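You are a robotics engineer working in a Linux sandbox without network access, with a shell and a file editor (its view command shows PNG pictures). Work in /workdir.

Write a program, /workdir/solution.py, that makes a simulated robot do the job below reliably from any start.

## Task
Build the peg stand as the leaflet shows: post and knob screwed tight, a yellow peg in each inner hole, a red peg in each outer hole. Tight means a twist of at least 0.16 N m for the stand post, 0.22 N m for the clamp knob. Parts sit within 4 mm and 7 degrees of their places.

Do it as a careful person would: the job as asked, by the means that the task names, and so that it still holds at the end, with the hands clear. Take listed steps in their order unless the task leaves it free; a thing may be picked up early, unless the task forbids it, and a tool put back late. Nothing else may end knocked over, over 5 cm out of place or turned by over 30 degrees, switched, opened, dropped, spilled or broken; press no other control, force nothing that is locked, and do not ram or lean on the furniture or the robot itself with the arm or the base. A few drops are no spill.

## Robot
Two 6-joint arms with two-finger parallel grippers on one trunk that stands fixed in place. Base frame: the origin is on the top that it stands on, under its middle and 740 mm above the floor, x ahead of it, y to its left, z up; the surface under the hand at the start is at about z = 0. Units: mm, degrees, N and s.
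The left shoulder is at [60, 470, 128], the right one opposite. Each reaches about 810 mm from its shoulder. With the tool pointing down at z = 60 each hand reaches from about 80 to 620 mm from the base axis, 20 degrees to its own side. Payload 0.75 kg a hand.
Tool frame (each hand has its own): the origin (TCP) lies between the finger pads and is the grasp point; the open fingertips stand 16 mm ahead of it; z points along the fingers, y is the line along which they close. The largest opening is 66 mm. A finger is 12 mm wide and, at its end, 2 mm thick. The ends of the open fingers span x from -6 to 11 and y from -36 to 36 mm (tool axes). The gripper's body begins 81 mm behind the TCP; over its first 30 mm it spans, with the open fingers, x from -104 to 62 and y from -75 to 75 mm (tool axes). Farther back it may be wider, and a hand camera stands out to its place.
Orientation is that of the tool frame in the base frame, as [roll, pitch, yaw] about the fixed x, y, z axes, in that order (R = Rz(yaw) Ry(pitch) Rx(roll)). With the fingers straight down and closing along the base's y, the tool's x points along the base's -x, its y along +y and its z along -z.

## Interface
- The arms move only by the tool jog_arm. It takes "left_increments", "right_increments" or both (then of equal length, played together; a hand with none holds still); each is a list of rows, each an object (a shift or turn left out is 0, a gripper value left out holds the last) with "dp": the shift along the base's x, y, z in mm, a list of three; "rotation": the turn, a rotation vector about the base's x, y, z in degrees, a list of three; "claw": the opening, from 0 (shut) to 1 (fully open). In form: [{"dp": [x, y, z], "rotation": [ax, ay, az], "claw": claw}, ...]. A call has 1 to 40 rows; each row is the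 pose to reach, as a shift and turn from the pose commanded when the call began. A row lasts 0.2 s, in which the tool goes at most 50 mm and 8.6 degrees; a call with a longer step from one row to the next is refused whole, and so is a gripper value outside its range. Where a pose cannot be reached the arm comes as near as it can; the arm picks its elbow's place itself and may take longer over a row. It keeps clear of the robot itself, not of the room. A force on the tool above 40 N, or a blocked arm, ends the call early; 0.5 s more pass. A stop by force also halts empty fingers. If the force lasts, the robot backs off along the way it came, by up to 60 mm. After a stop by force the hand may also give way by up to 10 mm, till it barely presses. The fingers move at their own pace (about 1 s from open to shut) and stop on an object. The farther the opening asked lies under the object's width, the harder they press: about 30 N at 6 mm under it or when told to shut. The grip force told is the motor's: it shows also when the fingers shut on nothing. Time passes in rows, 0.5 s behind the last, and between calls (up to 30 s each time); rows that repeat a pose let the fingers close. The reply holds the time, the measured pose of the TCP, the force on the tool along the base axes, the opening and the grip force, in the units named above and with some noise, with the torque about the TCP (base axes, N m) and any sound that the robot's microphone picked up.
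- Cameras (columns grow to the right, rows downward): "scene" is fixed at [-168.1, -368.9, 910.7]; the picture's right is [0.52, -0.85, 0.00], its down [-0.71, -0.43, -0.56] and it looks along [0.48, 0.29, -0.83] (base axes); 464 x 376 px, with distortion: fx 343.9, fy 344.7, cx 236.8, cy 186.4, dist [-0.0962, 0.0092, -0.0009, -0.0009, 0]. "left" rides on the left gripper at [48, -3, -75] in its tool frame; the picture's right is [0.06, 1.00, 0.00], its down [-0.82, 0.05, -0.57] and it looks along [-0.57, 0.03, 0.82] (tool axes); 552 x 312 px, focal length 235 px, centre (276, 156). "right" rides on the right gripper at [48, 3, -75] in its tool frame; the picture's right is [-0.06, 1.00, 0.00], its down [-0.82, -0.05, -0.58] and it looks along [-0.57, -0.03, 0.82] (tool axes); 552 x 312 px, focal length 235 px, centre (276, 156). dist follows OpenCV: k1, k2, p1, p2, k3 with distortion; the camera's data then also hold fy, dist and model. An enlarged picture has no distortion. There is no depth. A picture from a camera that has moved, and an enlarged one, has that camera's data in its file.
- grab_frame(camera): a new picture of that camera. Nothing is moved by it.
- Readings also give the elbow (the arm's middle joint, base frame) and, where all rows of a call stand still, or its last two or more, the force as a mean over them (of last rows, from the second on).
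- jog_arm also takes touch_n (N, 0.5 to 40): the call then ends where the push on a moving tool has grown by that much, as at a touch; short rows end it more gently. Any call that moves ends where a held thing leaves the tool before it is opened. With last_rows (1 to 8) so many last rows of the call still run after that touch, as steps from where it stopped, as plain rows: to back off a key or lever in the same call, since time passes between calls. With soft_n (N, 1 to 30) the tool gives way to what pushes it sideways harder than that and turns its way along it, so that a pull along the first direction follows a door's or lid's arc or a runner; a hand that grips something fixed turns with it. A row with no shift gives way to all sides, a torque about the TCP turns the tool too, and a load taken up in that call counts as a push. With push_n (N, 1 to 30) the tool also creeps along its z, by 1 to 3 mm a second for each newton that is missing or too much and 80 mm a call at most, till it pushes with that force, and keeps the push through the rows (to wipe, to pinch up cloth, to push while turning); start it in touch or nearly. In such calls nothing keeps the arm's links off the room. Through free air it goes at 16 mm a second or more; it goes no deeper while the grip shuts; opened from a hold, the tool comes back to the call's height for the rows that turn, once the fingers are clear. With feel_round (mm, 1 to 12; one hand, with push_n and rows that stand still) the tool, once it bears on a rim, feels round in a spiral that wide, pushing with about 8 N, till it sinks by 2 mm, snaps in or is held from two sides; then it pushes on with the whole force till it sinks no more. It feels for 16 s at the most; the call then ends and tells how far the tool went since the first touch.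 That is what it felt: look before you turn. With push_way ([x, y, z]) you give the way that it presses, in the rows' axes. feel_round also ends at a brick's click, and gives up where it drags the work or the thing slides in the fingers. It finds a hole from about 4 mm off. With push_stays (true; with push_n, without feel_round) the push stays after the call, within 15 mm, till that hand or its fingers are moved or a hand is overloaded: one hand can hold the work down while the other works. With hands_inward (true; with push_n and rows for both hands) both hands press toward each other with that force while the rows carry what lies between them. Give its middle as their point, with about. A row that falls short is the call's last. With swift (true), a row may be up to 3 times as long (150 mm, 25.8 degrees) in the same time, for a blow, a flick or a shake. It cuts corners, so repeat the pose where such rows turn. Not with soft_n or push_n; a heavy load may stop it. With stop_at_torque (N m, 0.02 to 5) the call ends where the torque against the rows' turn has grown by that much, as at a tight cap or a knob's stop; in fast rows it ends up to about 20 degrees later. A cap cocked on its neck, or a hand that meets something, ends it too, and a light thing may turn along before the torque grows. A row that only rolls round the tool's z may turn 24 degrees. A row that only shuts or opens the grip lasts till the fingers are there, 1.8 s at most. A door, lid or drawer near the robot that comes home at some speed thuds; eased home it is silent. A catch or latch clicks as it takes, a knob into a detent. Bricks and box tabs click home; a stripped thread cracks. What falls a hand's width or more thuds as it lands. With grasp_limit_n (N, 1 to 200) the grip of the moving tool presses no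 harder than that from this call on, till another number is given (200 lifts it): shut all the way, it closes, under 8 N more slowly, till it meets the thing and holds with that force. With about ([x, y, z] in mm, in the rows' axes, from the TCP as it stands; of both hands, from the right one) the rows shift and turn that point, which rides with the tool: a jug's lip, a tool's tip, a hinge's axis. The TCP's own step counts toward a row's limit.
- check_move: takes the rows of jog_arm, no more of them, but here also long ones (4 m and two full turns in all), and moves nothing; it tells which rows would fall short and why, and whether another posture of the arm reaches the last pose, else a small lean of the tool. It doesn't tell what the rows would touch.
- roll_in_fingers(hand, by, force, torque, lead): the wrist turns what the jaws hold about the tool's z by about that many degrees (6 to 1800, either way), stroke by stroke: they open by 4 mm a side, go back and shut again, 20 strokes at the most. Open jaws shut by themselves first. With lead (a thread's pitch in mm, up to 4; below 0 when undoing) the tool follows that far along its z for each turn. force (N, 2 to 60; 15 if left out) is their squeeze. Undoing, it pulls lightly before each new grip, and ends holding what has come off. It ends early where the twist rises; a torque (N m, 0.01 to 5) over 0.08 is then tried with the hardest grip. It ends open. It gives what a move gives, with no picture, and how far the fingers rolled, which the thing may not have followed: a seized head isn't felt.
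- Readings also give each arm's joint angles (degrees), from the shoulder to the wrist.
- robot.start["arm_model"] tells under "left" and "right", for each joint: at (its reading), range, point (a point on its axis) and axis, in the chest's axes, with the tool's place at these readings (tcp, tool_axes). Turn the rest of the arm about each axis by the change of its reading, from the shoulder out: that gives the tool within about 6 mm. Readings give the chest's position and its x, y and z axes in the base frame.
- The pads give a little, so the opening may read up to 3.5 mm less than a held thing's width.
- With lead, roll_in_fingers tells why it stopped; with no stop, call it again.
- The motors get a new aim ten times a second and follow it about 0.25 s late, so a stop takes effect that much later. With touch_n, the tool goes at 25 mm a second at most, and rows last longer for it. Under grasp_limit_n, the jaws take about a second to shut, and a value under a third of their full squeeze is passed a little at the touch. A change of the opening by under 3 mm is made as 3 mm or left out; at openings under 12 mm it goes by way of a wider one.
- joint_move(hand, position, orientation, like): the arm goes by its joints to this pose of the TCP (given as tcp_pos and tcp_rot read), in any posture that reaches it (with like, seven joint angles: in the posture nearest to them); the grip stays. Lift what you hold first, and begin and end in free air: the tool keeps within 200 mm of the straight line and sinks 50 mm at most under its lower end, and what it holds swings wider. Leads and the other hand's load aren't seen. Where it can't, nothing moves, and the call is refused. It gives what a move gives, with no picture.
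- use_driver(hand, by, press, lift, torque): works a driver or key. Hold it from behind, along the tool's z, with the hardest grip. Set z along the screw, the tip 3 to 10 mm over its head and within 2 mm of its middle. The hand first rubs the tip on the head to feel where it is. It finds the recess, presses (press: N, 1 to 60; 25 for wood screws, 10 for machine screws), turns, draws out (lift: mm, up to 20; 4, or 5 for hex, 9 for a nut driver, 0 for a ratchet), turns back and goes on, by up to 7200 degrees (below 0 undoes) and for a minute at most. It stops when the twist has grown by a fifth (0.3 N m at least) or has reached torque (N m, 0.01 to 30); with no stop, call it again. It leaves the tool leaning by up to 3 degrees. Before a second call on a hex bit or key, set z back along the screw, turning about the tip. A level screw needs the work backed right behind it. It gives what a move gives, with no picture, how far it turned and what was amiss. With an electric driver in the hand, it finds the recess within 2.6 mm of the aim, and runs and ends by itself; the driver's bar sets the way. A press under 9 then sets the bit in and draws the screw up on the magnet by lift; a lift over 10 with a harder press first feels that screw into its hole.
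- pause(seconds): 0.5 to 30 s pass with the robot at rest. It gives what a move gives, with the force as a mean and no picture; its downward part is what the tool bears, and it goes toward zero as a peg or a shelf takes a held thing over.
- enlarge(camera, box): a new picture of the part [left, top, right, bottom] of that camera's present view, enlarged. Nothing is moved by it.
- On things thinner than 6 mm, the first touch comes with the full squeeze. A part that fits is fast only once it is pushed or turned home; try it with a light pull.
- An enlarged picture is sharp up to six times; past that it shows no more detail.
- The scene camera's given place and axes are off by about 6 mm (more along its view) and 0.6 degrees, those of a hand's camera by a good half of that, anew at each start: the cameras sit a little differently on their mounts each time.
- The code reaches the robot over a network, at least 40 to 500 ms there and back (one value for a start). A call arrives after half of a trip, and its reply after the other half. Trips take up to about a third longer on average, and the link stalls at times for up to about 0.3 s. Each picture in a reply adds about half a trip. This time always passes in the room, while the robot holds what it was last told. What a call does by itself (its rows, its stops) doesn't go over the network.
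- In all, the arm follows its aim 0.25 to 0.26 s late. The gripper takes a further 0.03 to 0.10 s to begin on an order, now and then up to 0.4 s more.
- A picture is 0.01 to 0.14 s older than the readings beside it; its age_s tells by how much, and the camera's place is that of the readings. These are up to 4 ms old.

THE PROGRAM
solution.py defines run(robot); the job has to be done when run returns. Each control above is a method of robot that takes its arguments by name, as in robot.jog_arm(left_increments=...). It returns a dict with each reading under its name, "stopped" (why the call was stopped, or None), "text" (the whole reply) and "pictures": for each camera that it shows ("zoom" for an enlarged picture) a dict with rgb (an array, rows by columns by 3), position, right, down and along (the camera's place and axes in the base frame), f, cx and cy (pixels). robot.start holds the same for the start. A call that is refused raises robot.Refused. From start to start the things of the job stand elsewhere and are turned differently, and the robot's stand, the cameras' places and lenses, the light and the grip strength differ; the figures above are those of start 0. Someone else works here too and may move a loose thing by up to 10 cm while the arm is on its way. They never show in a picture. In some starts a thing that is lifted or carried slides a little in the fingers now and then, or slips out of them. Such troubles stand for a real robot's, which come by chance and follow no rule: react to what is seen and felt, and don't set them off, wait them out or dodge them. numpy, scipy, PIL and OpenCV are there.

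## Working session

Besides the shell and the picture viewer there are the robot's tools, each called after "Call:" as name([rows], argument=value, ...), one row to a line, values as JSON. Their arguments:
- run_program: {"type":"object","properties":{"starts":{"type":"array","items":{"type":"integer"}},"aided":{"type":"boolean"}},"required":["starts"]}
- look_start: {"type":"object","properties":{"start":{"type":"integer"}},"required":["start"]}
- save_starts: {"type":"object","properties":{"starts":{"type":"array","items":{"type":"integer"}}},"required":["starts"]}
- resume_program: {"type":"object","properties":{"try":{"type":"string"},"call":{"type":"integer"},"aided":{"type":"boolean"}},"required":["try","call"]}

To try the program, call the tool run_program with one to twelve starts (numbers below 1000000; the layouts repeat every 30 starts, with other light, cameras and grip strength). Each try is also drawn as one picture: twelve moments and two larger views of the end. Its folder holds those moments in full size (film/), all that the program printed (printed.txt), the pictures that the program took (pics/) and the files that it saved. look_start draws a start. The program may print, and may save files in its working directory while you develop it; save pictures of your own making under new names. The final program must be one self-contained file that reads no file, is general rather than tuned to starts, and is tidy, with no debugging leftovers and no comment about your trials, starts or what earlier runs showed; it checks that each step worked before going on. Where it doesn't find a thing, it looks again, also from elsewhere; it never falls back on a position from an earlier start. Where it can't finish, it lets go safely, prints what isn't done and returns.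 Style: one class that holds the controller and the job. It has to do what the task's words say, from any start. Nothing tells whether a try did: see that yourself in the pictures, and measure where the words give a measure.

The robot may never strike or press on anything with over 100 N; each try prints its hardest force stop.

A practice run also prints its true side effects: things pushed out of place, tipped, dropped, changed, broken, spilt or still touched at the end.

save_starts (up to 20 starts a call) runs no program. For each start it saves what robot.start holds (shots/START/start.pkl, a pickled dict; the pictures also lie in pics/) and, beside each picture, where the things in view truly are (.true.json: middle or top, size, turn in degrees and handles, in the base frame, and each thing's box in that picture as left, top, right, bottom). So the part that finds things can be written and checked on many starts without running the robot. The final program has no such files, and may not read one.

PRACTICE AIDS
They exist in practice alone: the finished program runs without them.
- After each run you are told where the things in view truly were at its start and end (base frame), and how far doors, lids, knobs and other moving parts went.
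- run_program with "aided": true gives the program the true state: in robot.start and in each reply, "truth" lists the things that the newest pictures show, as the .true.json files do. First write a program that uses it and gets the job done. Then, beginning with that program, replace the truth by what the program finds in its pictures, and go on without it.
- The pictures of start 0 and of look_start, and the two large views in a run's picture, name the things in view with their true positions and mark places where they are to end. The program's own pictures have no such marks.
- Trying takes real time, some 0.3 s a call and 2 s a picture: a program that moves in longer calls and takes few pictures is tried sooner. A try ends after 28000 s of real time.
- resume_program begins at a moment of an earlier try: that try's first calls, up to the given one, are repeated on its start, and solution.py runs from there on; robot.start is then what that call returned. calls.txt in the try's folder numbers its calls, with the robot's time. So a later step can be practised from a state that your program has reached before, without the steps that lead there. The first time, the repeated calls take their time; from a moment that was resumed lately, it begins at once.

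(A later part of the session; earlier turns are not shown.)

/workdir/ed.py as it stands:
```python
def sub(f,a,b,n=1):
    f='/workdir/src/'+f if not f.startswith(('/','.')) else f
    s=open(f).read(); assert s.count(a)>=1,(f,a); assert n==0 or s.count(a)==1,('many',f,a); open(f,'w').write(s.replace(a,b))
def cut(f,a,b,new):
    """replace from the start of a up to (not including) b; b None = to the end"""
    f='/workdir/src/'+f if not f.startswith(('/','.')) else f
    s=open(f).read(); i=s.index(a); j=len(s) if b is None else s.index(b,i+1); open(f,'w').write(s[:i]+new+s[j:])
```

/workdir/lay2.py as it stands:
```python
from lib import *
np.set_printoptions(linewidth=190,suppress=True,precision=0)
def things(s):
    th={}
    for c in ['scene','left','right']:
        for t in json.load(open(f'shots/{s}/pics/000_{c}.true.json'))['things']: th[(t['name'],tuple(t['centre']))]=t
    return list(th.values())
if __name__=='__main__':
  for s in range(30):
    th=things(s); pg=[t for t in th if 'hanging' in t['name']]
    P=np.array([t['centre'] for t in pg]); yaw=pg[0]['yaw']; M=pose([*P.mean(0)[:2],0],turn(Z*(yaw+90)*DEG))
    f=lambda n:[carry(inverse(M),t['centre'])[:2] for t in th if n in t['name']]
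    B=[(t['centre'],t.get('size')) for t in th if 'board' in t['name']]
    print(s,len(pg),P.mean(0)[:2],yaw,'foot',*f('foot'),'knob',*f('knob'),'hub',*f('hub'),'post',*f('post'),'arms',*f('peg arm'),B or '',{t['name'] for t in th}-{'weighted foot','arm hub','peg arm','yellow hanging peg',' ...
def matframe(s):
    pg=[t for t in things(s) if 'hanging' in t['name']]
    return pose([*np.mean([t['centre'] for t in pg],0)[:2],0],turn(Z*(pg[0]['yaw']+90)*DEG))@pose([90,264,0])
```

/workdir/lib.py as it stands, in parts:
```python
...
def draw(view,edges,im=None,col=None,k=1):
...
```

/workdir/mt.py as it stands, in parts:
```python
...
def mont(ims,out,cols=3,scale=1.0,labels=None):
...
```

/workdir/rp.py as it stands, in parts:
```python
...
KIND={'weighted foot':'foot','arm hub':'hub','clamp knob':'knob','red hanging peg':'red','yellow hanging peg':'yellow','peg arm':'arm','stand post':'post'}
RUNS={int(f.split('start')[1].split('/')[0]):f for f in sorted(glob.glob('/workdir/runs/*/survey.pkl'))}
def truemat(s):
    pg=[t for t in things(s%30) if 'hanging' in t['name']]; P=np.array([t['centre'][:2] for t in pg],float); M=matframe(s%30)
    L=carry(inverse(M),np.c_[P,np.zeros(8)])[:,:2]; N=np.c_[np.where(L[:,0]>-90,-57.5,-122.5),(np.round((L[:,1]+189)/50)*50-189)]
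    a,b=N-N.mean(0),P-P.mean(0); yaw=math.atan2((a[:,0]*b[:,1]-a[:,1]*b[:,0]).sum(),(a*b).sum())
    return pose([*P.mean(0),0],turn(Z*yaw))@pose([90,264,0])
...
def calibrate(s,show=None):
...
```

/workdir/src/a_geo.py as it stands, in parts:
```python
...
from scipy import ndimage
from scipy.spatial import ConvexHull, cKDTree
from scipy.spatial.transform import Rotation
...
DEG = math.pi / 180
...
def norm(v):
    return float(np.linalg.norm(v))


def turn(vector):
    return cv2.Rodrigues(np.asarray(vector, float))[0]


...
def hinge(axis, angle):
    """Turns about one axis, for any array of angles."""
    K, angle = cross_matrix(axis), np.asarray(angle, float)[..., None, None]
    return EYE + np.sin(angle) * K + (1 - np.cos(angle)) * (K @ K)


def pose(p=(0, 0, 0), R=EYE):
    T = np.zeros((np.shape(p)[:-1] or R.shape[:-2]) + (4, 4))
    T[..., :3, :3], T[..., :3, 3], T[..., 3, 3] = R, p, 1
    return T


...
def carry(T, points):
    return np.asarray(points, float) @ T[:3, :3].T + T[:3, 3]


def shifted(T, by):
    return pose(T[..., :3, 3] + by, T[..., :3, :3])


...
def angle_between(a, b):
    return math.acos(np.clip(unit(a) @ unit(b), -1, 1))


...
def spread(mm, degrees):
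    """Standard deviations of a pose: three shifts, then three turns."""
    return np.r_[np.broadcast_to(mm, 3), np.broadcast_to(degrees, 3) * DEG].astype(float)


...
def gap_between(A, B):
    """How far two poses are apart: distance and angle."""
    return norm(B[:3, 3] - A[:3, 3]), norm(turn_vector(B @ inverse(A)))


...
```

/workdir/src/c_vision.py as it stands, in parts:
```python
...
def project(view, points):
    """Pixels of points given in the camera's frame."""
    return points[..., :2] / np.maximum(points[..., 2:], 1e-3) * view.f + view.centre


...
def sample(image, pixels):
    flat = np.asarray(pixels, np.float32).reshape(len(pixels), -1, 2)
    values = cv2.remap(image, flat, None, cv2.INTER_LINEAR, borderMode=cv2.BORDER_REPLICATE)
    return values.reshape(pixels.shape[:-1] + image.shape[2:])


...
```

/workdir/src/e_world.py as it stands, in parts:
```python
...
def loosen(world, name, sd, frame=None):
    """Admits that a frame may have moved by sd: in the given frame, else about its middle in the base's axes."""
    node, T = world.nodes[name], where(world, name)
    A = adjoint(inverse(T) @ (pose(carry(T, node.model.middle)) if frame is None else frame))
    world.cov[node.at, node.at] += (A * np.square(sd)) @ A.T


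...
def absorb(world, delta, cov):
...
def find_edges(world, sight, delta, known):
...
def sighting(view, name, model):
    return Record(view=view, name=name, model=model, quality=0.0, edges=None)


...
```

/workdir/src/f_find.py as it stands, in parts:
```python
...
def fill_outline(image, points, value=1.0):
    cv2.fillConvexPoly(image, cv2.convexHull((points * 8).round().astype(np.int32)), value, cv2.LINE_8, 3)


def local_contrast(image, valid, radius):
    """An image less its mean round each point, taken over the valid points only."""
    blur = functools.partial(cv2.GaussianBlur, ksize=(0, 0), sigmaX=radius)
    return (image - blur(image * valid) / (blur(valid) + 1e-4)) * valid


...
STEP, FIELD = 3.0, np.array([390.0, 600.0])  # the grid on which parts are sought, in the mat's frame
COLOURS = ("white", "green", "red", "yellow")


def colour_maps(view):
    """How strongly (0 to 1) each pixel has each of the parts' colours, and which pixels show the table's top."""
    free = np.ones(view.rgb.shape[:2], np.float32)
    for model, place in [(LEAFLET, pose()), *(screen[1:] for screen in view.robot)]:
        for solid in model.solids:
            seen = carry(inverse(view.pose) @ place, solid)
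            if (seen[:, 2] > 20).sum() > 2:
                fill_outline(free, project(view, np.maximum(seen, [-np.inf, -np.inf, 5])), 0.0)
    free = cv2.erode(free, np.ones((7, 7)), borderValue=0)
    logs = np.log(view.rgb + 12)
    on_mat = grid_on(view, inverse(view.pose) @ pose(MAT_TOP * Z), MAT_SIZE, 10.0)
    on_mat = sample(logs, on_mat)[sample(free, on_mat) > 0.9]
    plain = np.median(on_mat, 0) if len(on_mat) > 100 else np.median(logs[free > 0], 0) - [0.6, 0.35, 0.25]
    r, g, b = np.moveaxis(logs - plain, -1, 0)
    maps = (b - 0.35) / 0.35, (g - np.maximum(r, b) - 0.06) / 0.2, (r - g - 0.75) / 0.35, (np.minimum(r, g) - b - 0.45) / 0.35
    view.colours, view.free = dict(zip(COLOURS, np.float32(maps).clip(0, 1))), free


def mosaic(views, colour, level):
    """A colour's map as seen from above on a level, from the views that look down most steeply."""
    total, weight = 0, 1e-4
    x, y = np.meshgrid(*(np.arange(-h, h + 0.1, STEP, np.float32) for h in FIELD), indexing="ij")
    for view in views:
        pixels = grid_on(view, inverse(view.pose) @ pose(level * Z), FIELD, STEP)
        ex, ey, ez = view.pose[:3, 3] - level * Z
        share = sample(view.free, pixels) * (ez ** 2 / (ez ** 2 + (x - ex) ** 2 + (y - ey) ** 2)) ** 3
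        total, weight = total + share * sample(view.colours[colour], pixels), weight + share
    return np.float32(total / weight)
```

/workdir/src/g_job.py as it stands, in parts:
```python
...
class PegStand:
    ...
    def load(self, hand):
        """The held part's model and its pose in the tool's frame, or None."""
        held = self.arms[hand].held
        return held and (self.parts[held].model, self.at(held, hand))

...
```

View /workdir/v/a.png

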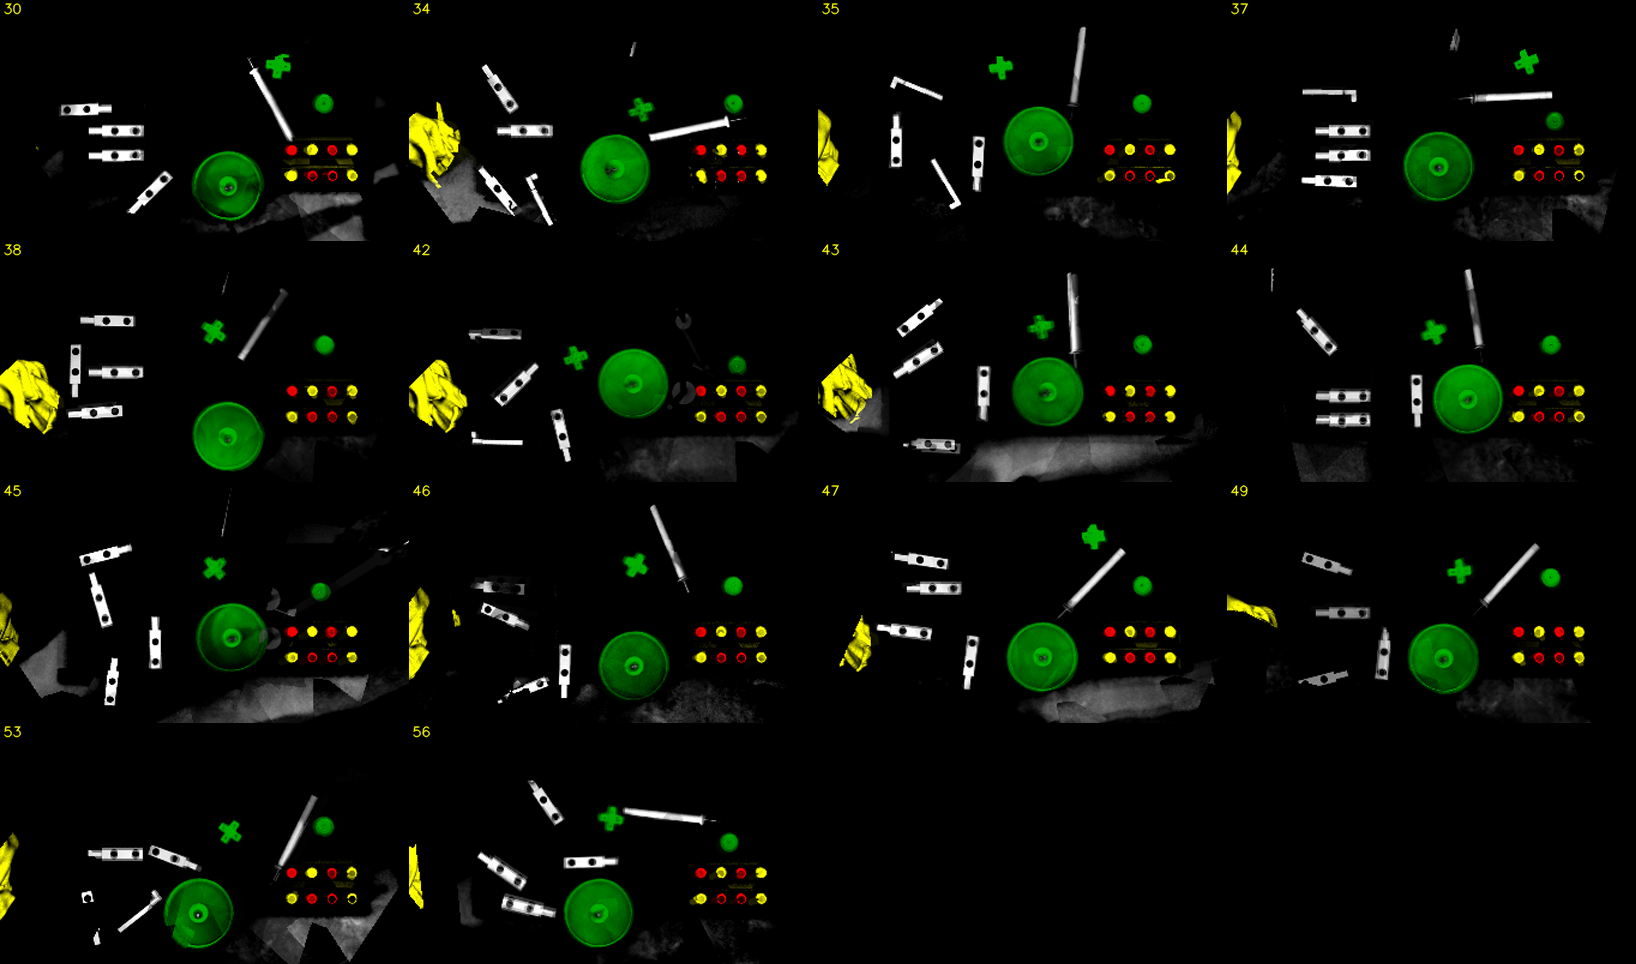

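```bash
cd /workdir && python - <<'EOF'
from ed import *
sub('f_find.py','maps = (b - 0.35) / 0.35, (g','maps = (b + 0.4) / 1.4, (g')
sub('f_find.py','''def mosaic(views, colour, level):
    """A colour's map as seen from above on a level, from the views that look down most steeply."""''','''def mosaic(views, colour, level, known):
    """A colour's contrast as seen from above on a level, with the known parts left out."""''')
sub('f_find.py','''        share = sample(view.free, pixels) * (ez''','''        free = view.free.copy()
        for model, T in known:
            for solid in model.solids:
                fill_outline(free, project(view, carry(inverse(view.pose) @ T, solid)), 0.0)
        share = sample(cv2.erode(free, np.ones((5, 5))), pixels) * (ez''')
sub('f_find.py','    return np.float32(total / weight)\n','''    valid = np.float32(weight > 2e-3)
    return local_contrast(np.float32(total / weight), valid, 25) * (1.6 if colour == "white" else 1.0)


@functools.lru_cache(maxsize=None)
def templates(kind, rest):
    """For one way of lying: the part's turns, and for each what its outline from above adds and takes."""
    model, (R, _, period) = SHAPES[kind], RESTS[kind][rest]
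    size, found = 2 * int(np.linalg.norm((model.corners - model.middle) @ R[:2].T, axis=1).max() / STEP) + 9, []
    for yaw in np.arange(0, period, min(15, 450 / model.radius)) * DEG:
        T = pose(R=hinge(Z, yaw) @ R) @ pose(-model.middle)
        inside = np.zeros((size, size), np.float32)
        for solid in model.solids:
            fill_outline(inside, carry(T, solid)[:, 1::-1] / STEP + size // 2)
        inside = cv2.erode(inside, np.ones((2, 2)))
        band = cv2.dilate(inside, np.ones((7, 7))) - cv2.dilate(inside, np.ones((3, 3)))
        found.append((T, inside / inside.sum() - band / band.sum()))
    return found


def height_under(points):
    """The height of the table, the mat or a rail under each point."""
    heights = np.zeros(len(points))
    for model in (MAT, *RAILS):
        over = ((points > model.corners.min(0)) & (points < model.corners.max(0)))[:, :2].all(1)
        heights[over] = max(MAT_TOP, model.corners[:, 2].max())
    return heights


def lay_down(model, T):
    """The pose in which a part comes to rest when it is let down from T onto the table, the mat and the rails."""
    middle = carry(T, model.middle)
    points = carry(T, model.skin)
    slopes = np.c_[np.ones(len(points)), points[:, :2] - middle[:2]]
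    rise, dx, dy = linprog([1, 0, 0], -slopes, points[:, 2] - height_under(points), bounds=[(None, None), *[(-0.25, 0.25)] * 2]).x
    return pose(middle + rise * Z, turn([dy, -dx, 0])) @ pose(-middle) @ T


def test_pose(views, kind, T, known):
    """Fits a part to the pictures from a guess of its pose. Gives a mark from 0 to 1, the pose and its covariance."""
    model, world, sights = SHAPES[kind], Record(nodes={}, cov=np.zeros((0, 0))), []
    part = put(world, "part", None, T, np.zeros(6), model)
    loosen(world, "part", spread((4, 4, 5), (5, 5, 4)))
    for i, stored in enumerate(views):
        view = Record(**{**vars(stored), "camera": i, "screens": stored.robot + [(None, *other) for other in known]})
        put(world, i, None, view.pose, spread(1.0, 0.05))
        sight = sighting(view, "part", model)
        find_edges(world, sight, None, {})
        if sight.edges is not None and sight.edges.share > 0.25:
            sights.append(sight)
    sights = sorted(sights, key=lambda s: -len(s.edges.points) * s.edges.share)[:5]
    delta, cov, surprise = fit(world, sights, least=0.3)
    absorb(world, delta, cov)
    fitting, coloured, count, outer = 0.0, 0.0, 40, 10
    for sight in sights:
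        edges, view = sight.edges, sight.view
        if edges is not None:
            aside = edges.normals * (1.5 + 1.5 * edges.scale[:, None])
            inside, outside = (sample(view.colours[COLOUR[kind]], (edges.pixels + s * aside)[:, None]) for s in (-1, 1))
            fitting, count = fitting + edges.trust.sum(), count + len(edges.trust)
            coloured, outer = coloured + ((inside - outside)[edges.outer] > 0.08).sum(), outer + edges.outer.sum()
    return Record(mark=fitting / count - surprise / 1000, colour=coloured / outer, T=part.T, cov=world.cov[part.at, part.at],
                  count=count, surprise=surprise, sights=sights)


def find_part(views, kind, known, log=None):
    """The best fit of one more part of a kind, beside the known ones, in the mat's frame; None if there is none."""
    model, guesses = SHAPES[kind], []
    for rest, (_, level, _) in enumerate(RESTS[kind]):
        seen = mosaic(views, COLOUR[kind], level, known)
        for T, template in templates(kind, rest):
            score = cv2.filter2D(seen, -1, template, borderType=cv2.BORDER_CONSTANT)
            for _ in range(2):
                cell = np.unravel_index(score.argmax(), score.shape)
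                guesses.append((score[cell], rest, shifted(T, [*(np.array(cell) * STEP - FIELD), 0]), np.array(cell) * STEP - FIELD))
                cv2.circle(score, tuple(map(int, cell[::-1])), 8, -1.0, -1)
    guesses.sort(key=lambda guess: -guess[0])
    for _ in range(4):
        if not guesses or guesses[0][0] < 0.1:
            break
        here = [g for g in guesses if norm(g[3] - guesses[0][3]) < 25]
        guesses = [g for g in guesses if norm(g[3] - guesses[0][3]) >= 25]
        tried, fits = [], []
        for score, rest, T, place in here:
            if score > 0.4 * here[0][0] and all(r != rest or gap_between(T, other)[1] > 100 * DEG for r, other in tried):
                tried.append((rest, T))
                level = RESTS[kind][rest][1]
                T = shifted(T, (MAT_TOP - carry(T, model.corners)[:, 2].min()) * Z) if level > 50 else lay_down(model, T)
                fits.append(test_pose(views, kind, T, known + [(m, pose()) for m in (*RAILS, *RACKS, LEAFLET)]))
                fits[-1].rest, fits[-1].score = rest, score
        best = max(fits, key=lambda found: found.mark)
        if log is not None:
            log.append(fits)
        if best.mark > 0.45 and best.colour > 0.5:
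            return best
    return None
''')
sub('f_find.py','COLOURS = ("white", "green", "red", "yellow")\n','''COLOURS = ("white", "green", "red", "yellow")
COLOUR = {"foot": "green", "post": "white", "hub": "green", "knob": "green", "red": "red", "yellow": "yellow", "arm": "white"}
LYING, OVER = hinge(Y, 90 * DEG), hinge(X, 180 * DEG)
# The ways in which each part can rest: its axes, the height at which its outline is, and its period in degrees.
RESTS = {"foot": [(EYE, 24, 1)], "post": [(LYING, 21, 360), (EYE, 207, 1)],
         "hub": [(EYE, 24, 90), (OVER, 34, 90), (LYING @ hinge(Z, 45 * DEG), 34, 360)],
         "knob": [(EYE, 16, 1), (OVER, 26, 1), (hinge(Y, 115 * DEG), 26, 360)],
         "arm": [(hinge(X, k * 90 * DEG), 28, 360) for k in range(4)],
         **{colour: [(EYE, 76, 1), (hinge(Y, 85 * DEG), 17, 360)] for colour in ("red", "yellow")}}
''')
sub('a_geo.py','from scipy.spatial import ConvexHull, cKDTree','from scipy.optimize import linprog\nfrom scipy.spatial import ConvexHull, cKDTree')
EOF
cat > t4.py <<'EOF'
from rp import *
np.set_printoptions(precision=1)
cv2.setNumThreads(1)
V='-v' in sys.argv; ims=[]
for s in [int(a) for a in sys.argv[1:] if a!='-v'] or RUNS:
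    j,views=calibrate(s); t=time.time(); M=truemat(s)
    for v in views: colour_maps(v)
    known=[]; out=[]
    for kind in ['foot','post','hub','knob']+['red']*4+['yellow']*4+['arm']*4:
        log=[]; f=find_part(views,kind,known,log)
        bad=f is None or len(log)>1
        if f:
            known.append((SHAPES[kind],f.T)); T=M@f.T; c=carry(T,SHAPES[kind].middle); tr=[x for x in things(s%30) if KIND.get(x['name'])==kind]
            x=min(tr,key=lambda x:norm(x['centre']-c)) if tr else dict(centre=c,tilt=0); e=norm(x['centre']-c); dt=angle_between(T[:3,2],Z)/DEG-x['tilt']
            second=sorted([g.mark for g in log[-1] if angle_between(g.T[:3,2],f.T[:3,2])>.5 or (kind=='arm' and gap_between(g.T,f.T)[1]>.5)]+[0])[-1]
            bad|=e>3.5 or abs(dt)>4 or f.mark-second<.05 or f.mark<.55 or f.colour<.6
            out.append('%s%.0f/%.0f/%.0f'%(kind[0],f.mark*100,second*100,f.colour*100))
        if bad or V: print('   ',s,kind,f and ('err %.1f tilt %.1f(%d)'%(e,dt,x['tilt']),carry(f.T,SHAPES[kind].middle)),*['['+' '.join('%d:%.0f,%.0f,%.0f,%d'%(g.rest,g.score*100,g.mark*100,g.colour*100,g.surprise) for g in l)+']' for l in log])
    print(s,'%.0fs'%(time.time()-t),*out)
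EOF
export OMP_NUM_THREADS=1; (python t4.py 30 34 35 37 38 42 43 > v/o1.txt 2>&1 &  python t4.py 44 45 46 47 49 53 56 > v/o2.txt 2>&1; wait); cat v/o1.txt v/o2.txt | cut -c1-330
```

```text
    30 foot ('err 4.4 tilt 0.7(0)', array([-148.1,  -28. ,   31. ])) [0:40,78,94,21]
    30 post ('err 5.2 tilt -1.8(89)', array([  73.7, -134. ,   27.1])) [0:85,82,96,10 0:75,66,79,12]
    30 yellow ('err 3.8 tilt 1.1(0)', array([-124.9, -188.1,   43.1])) [0:95,70,92,3]
    30 arm ('err 2.5 tilt 0.7(5)', array([-167.4,  166.1,    9.8])) [0:64,80,94,5 2:64,77,96,5 0:56,49,59,23 2:56,52,60,16 1:49,46,67,6 3:48,55,81,9 3:46,44,60,4 1:40,34,43,16]
30 12s f78/0/94 p82/66/96 h76/68/94 k79/73/96 r75/0/95 r71/0/91 r68/0/88 r66/35/90 y72/0/93 y70/0/92 y72/0/93 y67/41/89 a81/76/97 a81/76/96 a81/75/97 a80/77/94
    34 red ('err 3.7 tilt 3.0(0)', array([ -60.1, -290.1,   47.7])) [0:85,68,85,0]
    34 arm ('err 2.7 tilt -3.0(93)', array([-180.9,  207.5,   20. ])) [1:88,74,89,8 3:74,64,81,5 1:70,65,86,9 3:67,70,78,15 0:54,41,47,3 2:54,41,51,5 0:52,40,47,4 2:52,48,55,4]
    34 arm ('err 4.3 tilt -0.3(3)', array([ 94.2, 313. ,  26.4])) [0:84,83,97,2 2:84,77,93,9 0:69,49,73,6 2:69,45,70,4 1:66,51,72,17 1:58,45,46,8 3:57,43,48,19 3:54,45,68,13]
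    34 arm ('err 3.0 tilt 1.9(0)', array([-10.8, 251.3,  27.7])) [0:82,80,97,2 2:82,76,95,2 0:66,48,62,4 2:66,46,70,7 3:60,42,62,5 1:57,41,53,30 3:49,40,55,18 1:48,46,64,8]
34 12s f76/0/91 p82/60/98 h81/76/96 k78/72/96 r75/0/92 r68/0/85 r72/0/84 r68/0/81 y70/0/83 y68/0/80 y72/0/86 y70/0/86 a74/70/89 a83/77/97 a80/76/97 a73/63/86
    35 post ('err 47.8 tilt 4.1(88)', array([ 174.1, -113.2,   23.2])) [1:76,27,23,18] [1:67,23,13,6] [0:65,63,82,33 0:58,46,59,12]
    35 arm ('err 2.8 tilt -1.3(90)', array([ 87.7, 294.7,  23.9])) [3:90,77,97,10 1:75,73,84,11 3:74,65,74,13 1:73,65,79,11 0:51,48,66,12 2:51,45,58,14 0:42,42,45,22 2:42,43,39,20]
    35 arm ('err 1.7 tilt 0.8(8)', array([-93.2, 142.4,  14.3])) [0:72,81,95,1 2:72,78,95,8 1:58,42,63,7 0:51,47,58,29 2:51,44,66,6 3:49,43,62,21 3:48,35,47,10 1:44,50,72,29]
35 13s f80/0/92 p63/46/82 h80/75/95 k79/70/96 r73/0/94 r70/0/92 r66/36/90 r65/24/90 y68/26/90 y66/32/91 y73/0/94 y63/10/88 a74/68/87 a77/73/97 a81/78/95 a79/74/95
    37 post ('err 3.8 tilt -0.5(88)', array([  75.7, -148.5,   25.6])) [0:72,78,93,8]
    37 yellow None [1:52,36,43,1 1:45,47,40,6] [0:51,39,37,6 1:51,43,39,3 1:47,39,24,1] [0:49,33,31,6] [1:37,37,39,0 1:32,41,19,0]
    37 arm ('err 1.7 tilt 5.7(3)', array([-134.8,  284.5,   26.2])) [0:74,77,95,3 2:74,71,92,8 0:59,45,73,3 2:59,40,71,4 1:59,41,74,6 3:57,46,87,3 3:54,37,60,9 1:53,32,30,10]
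37 12s f76/0/95 p78/0/93 h80/74/96 k76/67/91 r75/0/95 r72/18/93 r66/0/89 r66/33/88 y71/0/92 y74/0/95 y72/25/93 a78/63/96 a79/72/95 a81/75/98 a77/71/95
    38 post ('err 4.5 tilt -0.5(90)', array([ 124.7, -126.4,   23.4])) [0:66,79,94,11 0:34,37,69,13]
    38 red ('err 2.9 tilt 4.5(0)', array([-125.7, -288.9,   46.5])) [0:52,67,89,7]
    38 yellow ('err 9.1 tilt 11.8(0)', array([ -64.9, -342.4,   49.3])) [0:85,64,84,11]
    38 yellow ('err 3.2 tilt 4.6(0)', array([-125.3, -190.1,   46.8])) [0:78,64,94,8]
38 13s f72/0/94 p79/37/94 h81/74/96 k78/72/97 r66/0/95 r65/0/92 r67/0/93 r67/0/89 y62/0/91 y64/0/84 y64/0/94 y63/0/89 a81/74/97 a78/70/93 a79/71/97 a80/72/94
    42 post ('err 5.1 tilt 1.1(0)', array([  -4. , -204.2,  135.8])) [1:56,75,70,5]
    42 knob ('err 3.6 tilt 1.6(0)', array([   6.5, -278.3,   14.6])) [2:52,54,69,19 2:51,54,85,30 0:50,75,85,3 2:50,49,61,11 1:46,69,80,11]
    42 red ('err 3.7 tilt 2.1(0)', array([ -59.6, -289.3,   48.8])) [0:66,67,93,1]
    42 red ('err 3.0 tilt 4.2(0)', array([-125. , -290.2,   46.9])) [0:55,62,90,1]
    42 yellow ('err 3.6 tilt 3.4(0)', array([ -59.3, -340.8,   48.7])) [0:70,68,93,1]
    42 yellow ('err 3.8 tilt 6.4(0)', array([-125.8, -341.1,   46.2])) [0:60,64,90,4]
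    42 arm ('err 2.0 tilt 0.3(5)', array([-171.7,  159.6,    8. ])) [0:65,74,92,6 2:65,69,90,14 0:52,51,67,20 2:52,51,67,17 3:48,46,72,13 1:46,42,56,16 1:41,49,76,26 3:39,32,36,4]
    42 arm ('err 1.2 tilt 0.4(90)', array([-177.4,  323.7,   13.4])) [1:63,71,65,3 1:59,59,51,11 3:58,66,53,13 3:57,53,43,10 0:40,40,30,13 2:40,39,34,13]
    42 arm ('err 2.3 tilt -29.8(38)', array([ 82.4, 326.5,  13.2])) [0:53,63,79,10 2:53,60,76,7 3:50,46,60,8 3:47,46,66,9 1:46,51,61,15 0:45,51,59,13 2:45,48,67,12 1:40,45,61,17]
42 13s f79/0/91 p75/0/70 h82/76/96 k75/69/85 r69/0/95 r67/0/93 r69/0/93 r62/0/90 y62/0/91 y68/0/93 y70/0/95 y64/0/90 a82/76/96 a74/69/92 a71/66/65 a63/60/79
    43 post ('err 6.0 tilt 0.4(88)', array([ 111.2, -101.6,   26.7])) [0:75,77,95,34 0:59,56,68,33]
    43 red ('err 4.0 tilt 4.4(0)', array([ -60.8, -289.8,   48.3])) [0:77,68,89,2]
    43 red ('err 2.8 tilt 4.1(0)', array([-124.8, -238.5,   46.2])) [0:67,65,88,1]
    43 red ('err 2.6 tilt 4.6(0)', array([-125.2, -289.5,   46.3])) [0:64,66,84,1]
    43 yellow ('err 3.9 tilt 3.3(0)', array([-124.8, -187.4,   43.2])) [0:88,68,92,6]
    43 yellow ('err 4.1 tilt 5.7(0)', array([-125.8, -341.1,   46. ])) [0:87,63,77,1]
    43 arm ('err 3.7 tilt -1.0(4)', array([ 16.5, 291.3,  27.5])) [0:78,81,95,1 2:78,74,92,7 0:68,48,70,9 2:68,50,60,9 3:59,43,71,8 1:52,44,66,4 1:48,46,68,5 3:44,42,55,12]
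    43 arm ('err 4.4 tilt 1.4(8)', array([129.4, 284.6,  15.2])) [0:74,73,89,10 2:74,66,87,14 0:63,49,69,12 2:63,48,72,16 3:56,48,73,5 1:54,36,45,12 3:46,55,82,18 1:44,41,48,5]
    43 arm ('err 3.3 tilt -3.7(180)', array([-195.6,  262.2,   14.4])) [0:37,73,82,8 2:37,75,78,2 0:33,47,49,5 2:33,48,48,2 3:29,49,75,3 3:25,44,61,2 1:25,37,53,4 1:25,41,52,6]
43 13s f77/0/88 p77/56/95 h77/72/96 k78/71/96 r68/0/92 r68/0/89 r65/0/88 r66/0/84 y63/0/84 y68/0/92 y63/0/77 y69/0/88 a81/74/95 a73/66/89 a82/75/97 a75/73/78
    44 post ('err 3.6 tilt 0.1(88)', array([123.4, -80.8,  24.4])) [1:67,30,37,0] [1:59,25,23,1] [0:58,77,87,6 0:48,60,71,11]
    44 red ('err 3.4 tilt 4.5(0)', array([-124.4, -237.4,   43.8])) [0:56,68,92,5]
    44 arm ('err 2.2 tilt 1.4(0)', array([-70.7, 251.9,  27. ])) [0:68,80,95,3 2:68,75,96,3 0:58,49,59,16 2:58,49,57,16 1:49,45,69,8 3:47,45,69,8 3:43,43,52,14 1:40,45,66,17]
    44 arm ('err 2.0 tilt 1.1(0)', array([-131.5,  251.9,   25.9])) [0:63,78,91,2 2:63,73,92,3 0:54,49,61,10 2:54,52,49,6 1:49,43,71,7 3:47,43,71,35 3:42,38,55,7 1:42,44,58,10]
44 12s f78/0/94 p77/60/87 h82/76/98 k79/72/97 r70/0/94 r70/34/94 r68/0/92 r66/0/91 y71/0/95 y68/0/93 y69/0/93 y66/0/91 a83/76/97 a80/75/95 a81/74/97 a78/73/91
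    45 post None [1:63,34,31,9] [1:59,27,22,10] [0:53,38,39,2 0:51,33,43,12] [0:53,35,45,2]
    45 hub ('err 2.5 tilt 0.7(0)', array([100.1,   5.4,  25.8])) [1:85,71,95,19 0:84,76,94,16 2:70,54,66,9 2:69,53,59,8]
    45 knob ('err 4.0 tilt 1.8(0)', array([  43.6, -258.8,   14.2])) [2:62,49,70,25 2:61,43,50,18 0:60,68,73,19 1:57,58,69,30 2:57,42,56,14]
    45 arm ('err 3.0 tilt -6.4(8)', array([ 22.2, 291.9,  26.6])) [0:96,81,98,3 2:96,75,95,8 0:79,46,77,5 2:79,46,66,8 1:72,40,56,13 3:67,41,54,9 3:65,46,75,3 1:63,43,57,13]
    45 arm ('err 4.2 tilt 1.0(8)', array([136. , 275.9,  16.4])) [0:75,79,94,1 2:75,70,93,14 0:62,42,63,24 2:62,47,65,6 1:57,41,58,17 3:55,50,76,1 3:50,43,56,17 1:49,38,53,28]
45 12s f73/0/85 h76/71/94 k68/58/73 r67/0/92 r68/21/93 r67/37/90 r66/28/90 y63/30/90 y66/33/90 y68/0/91 y63/33/89 a81/75/98 a76/69/95 a79/70/94 a75/68/80
    46 post ('err 48.5 tilt 5.5(87)', array([186.8, -99.5,  22. ])) [1:78,8,19,0] [1:61,24,10,10] [0:59,65,83,29 0:50,49,57,7]
    46 hub ('err 3.8 tilt 1.6(0)', array([106.9, -24.5,  28.4])) [1:88,75,95,9 0:88,81,97,9 2:73,57,67,10 2:70,58,62,9]
    46 yellow ('err 3.3 tilt 4.2(0)', array([ -60.7, -237.5,   45.9])) [0:90,69,93,5]
    46 yellow ('err 4.5 tilt 6.2(0)', array([ -60.2, -342.3,   47.7])) [0:84,65,92,3]
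    46 arm ('err 3.0 tilt 2.2(5)', array([-159.4,  151.9,   10.4])) [0:72,74,96,3 2:72,71,93,6 1:56,42,71,33 0:54,43,68,17 2:54,46,62,18 3:53,41,68,29 1:43,48,76,12 3:42,33,64,52]
    46 arm ('err 4.3 tilt -0.1(15)', array([-19.7, 297.3,  23.7])) [0:70,78,91,5 2:70,71,90,7 0:63,56,67,11 2:63,56,64,11 1:52,47,59,8 1:52,42,42,6 3:52,47,71,15 3:47,46,56,11]
    46 arm ('err 4.8 tilt -0.3(2)', array([ 52.6, 317.8,  26.7])) [0:59,82,94,1 2:59,75,87,9 0:47,47,49,16 2:47,48,50,11 1:46,48,70,10 3:39,50,69,15 1:39,41,60,12 3:38,42,54,8]
    46 arm ('err 4.6 tilt -6.7(180)', array([-210. ,  259.2,   12.2])) [1:35,48,66,13 1:27,43,63,17 3:27,56,78,13 0:27,69,87,10 2:27,71,88,3 3:27,47,61,8 0:25,44,33,7 2:25,45,35,7]
46 13s f75/0/76 p65/49/83 h81/75/97 k81/71/97 r72/0/96 r70/31/93 r66/21/90 r65/33/90 y69/0/93 y71/0/96 y65/0/92 y63/38/89 a74/71/96 a78/71/91 a82/75/94 a71/69/88
    47 hub ('err 2.8 tilt -2.3(12)', array([ 181.2, -147.6,   25.5])) [0:84,74,92,8 1:81,70,87,18 2:79,48,45,17 2:74,52,66,9]
    47 yellow ('err 3.1 tilt 4.1(0)', array([-125.3, -340.7,   46.3])) [0:91,65,89,0]
    47 arm ('err 0.8 tilt 0.9(8)', array([121.3, 284.9,  14.6])) [0:68,82,95,5 2:68,78,93,10 0:55,51,74,5 2:55,45,69,12 3:54,43,67,29 1:45,46,74,12 1:45,39,55,2 3:41,35,48,21]
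47 12s f77/0/93 p80/0/95 h74/70/92 k80/73/97 r70/0/93 r70/0/93 r65/0/90 r70/0/92 y68/0/91 y65/0/89 y68/0/91 y70/0/93 a82/77/98 a77/72/94 a82/78/95 a80/75/95
    49 post ('err 45.3 tilt 3.5(88)', array([ 101.5, -182. ,   21.2])) [1:74,26,23,7] [0:73,64,75,4 0:62,60,73,6]
    49 red ('err 3.3 tilt 4.0(0)', array([-124.3, -236.4,   46. ])) [0:61,71,93,6]
    49 arm ('err 1.9 tilt -1.7(180)', array([-113.8,  150.4,   22.3])) [0:52,76,83,10 2:52,79,91,4 0:47,49,56,6 2:47,45,56,7 1:41,42,66,14 3:40,39,48,8 3:38,46,72,14 1:36,45,65,21]
    49 arm ('err 3.2 tilt 2.5(12)', array([-180.7,  299.5,    8.9])) [0:37,45,59,4 2:37,42,59,4 0:37,70,93,4 2:37,65,94,16 1:33,43,74,10 3:33,36,68,3 1:32,33,45,0 3:28,32,46,5]
49 13s f74/0/88 p64/60/75 h80/73/96 k80/74/97 r70/0/91 r73/0/95 r71/0/93 r69/0/91 y71/0/93 y75/0/96 y69/0/93 y67/0/91 a82/76/97 a81/67/96 a79/76/91 a70/65/93
    53 foot ('err 3.5 tilt 2.9(0)', array([-159. ,   43.6,   29.6])) [0:41,62,64,20]
    53 post ('err 13.4 tilt 1.2(89)', array([  20.6, -191.4,   35.3])) [0:74,66,89,83 0:63,50,65,76]
    53 hub ('err 4.4 tilt 1.4(0)', array([ 42.4, -34.4,  27.7])) [0:88,81,96,21 1:84,76,96,23 2:73,60,67,17 2:67,61,66,12]
    53 knob ('err 4.8 tilt 1.4(0)', array([  57.6, -269.2,   22.8])) [0:71,68,80,43 1:64,64,80,45 2:64,50,63,61 2:62,50,55,27 2:61,50,63,32]
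    53 red ('err 6.1 tilt 3.9(0)', array([-126.5, -239.7,   41.7])) [0:76,65,76,10]
    53 red ('err 5.8 tilt 5.0(0)', array([-127.4, -290.7,   42.8])) [0:33,59,67,12 1:15,27,0,1 1:14,23,0,3]
    53 yellow ('err 4.9 tilt 4.4(0)', array([ -57.3, -241.4,   50. ])) [0:97,52,61,8]
    53 yellow None [0:50,42,47,1 1:42,47,26,2 1:42,41,49,1] [1:42,38,52,0] [1:42,38,56,0 1:40,45,36,3] [1:37,36,49,5 1:32,44,55,6]
    53 arm ('err 5.9 tilt -15.7(90)', array([-153.5,  195.2,   27.1])) [3:87,61,85,8 1:73,54,84,27 1:73,59,65,31 3:72,52,64,21 0:50,36,34,4 2:50,36,34,5 0:45,46,74,49 2:45,49,69,41]
    53 arm ('err 4.3 tilt -0.5(8)', array([-23.1, 106.3,  18.3])) [0:72,81,98,17 2:72,70,94,32 0:62,45,74,16 2:62,42,77,25 1:52,32,62,24 1:52,37,58,17 3:51,36,64,26 3:47,40,68,33]
    53 arm ('err 1.7 tilt 9.7(5)', array([-173.9,  315.1,   10.4])) [0:31,26,5,3 2:31,23,7,2 3:29,23,9,1 1:29,24,10,7 0:27,21,18,6 2:27,21,13,3 1:26,20,14,7 3:23,21,22,4] [0:27,24,18,2 2:27,24,15,8 0:25,21,13,7 2:25,24,16,14 1:22,25,17,3 1:22,22,8,2 3:19,24,18,0] [3:26,40,71,18 1:25,45,82,4 3:19,44,61,3 1:18,37,60,13 0:18,66,91,
53 15s f62/0/64 p66/50/89 h81/76/96 k68/64/80 r71/0/83 r65/0/76 r61/24/69 r59/27/67 y52/0/61 y67/0/76 y63/0/68 a61/59/85 a81/70/98 a79/73/97 a66/55/91
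    56 yellow ('err 4.0 tilt 3.9(0)', array([-124.1, -342.2,   44.7])) [0:78,64,86,2 1:36,37,23,43]
    56 arm ('err 3.1 tilt -2.2(180)', array([124.8, 201.2,  21.4])) [0:60,74,87,8 2:60,77,91,2 0:50,46,52,12 2:50,48,60,8 1:45,39,57,9 3:41,45,73,10 3:37,34,43,8 1:36,55,85,15]
56 14s f78/0/98 p79/59/94 h81/76/96 k77/70/96 r70/0/94 r70/31/93 r71/0/93 r66/0/91 y67/0/91 y69/0/94 y69/33/92 y64/37/86 a81/75/98 a82/75/98 a79/73/97 a77/74/91
```

```bash
cd /workdir && cat > t5.py <<'EOF'
from rp import *
ims=[]
show=[]; j,views=calibrate(53,show); ims+=[im for _,im in show[-2:]]
start,ev=pickle.load(open(RUNS[53],'rb')); ims.append([e for e in ev if e[0]=='scene'][0][2]['rgb'][...,::-1].copy())
show=[]; j,views=calibrate(37,show); ims+=[draw(v,None) for v,_ in show[1:3]]
for v in views: colour_maps(v)
ims.append(cv2.cvtColor((mosaic(views,'yellow',76,[])[::-1,::-1].clip(0,1)*255).astype(np.uint8),8))
show=[]; j,views=calibrate(45,show); ims+=[draw(v,None) for v,_ in show[2:4]]
for v in views: colour_maps(v)
ims.append(cv2.cvtColor((mosaic(views,'white',207,[])[::-1,::-1].clip(0,1)*255).astype(np.uint8),8))
mont(ims,'v/a.png',3,.9)
EOF
python t5.py && echo ok
```

```text
ok
```

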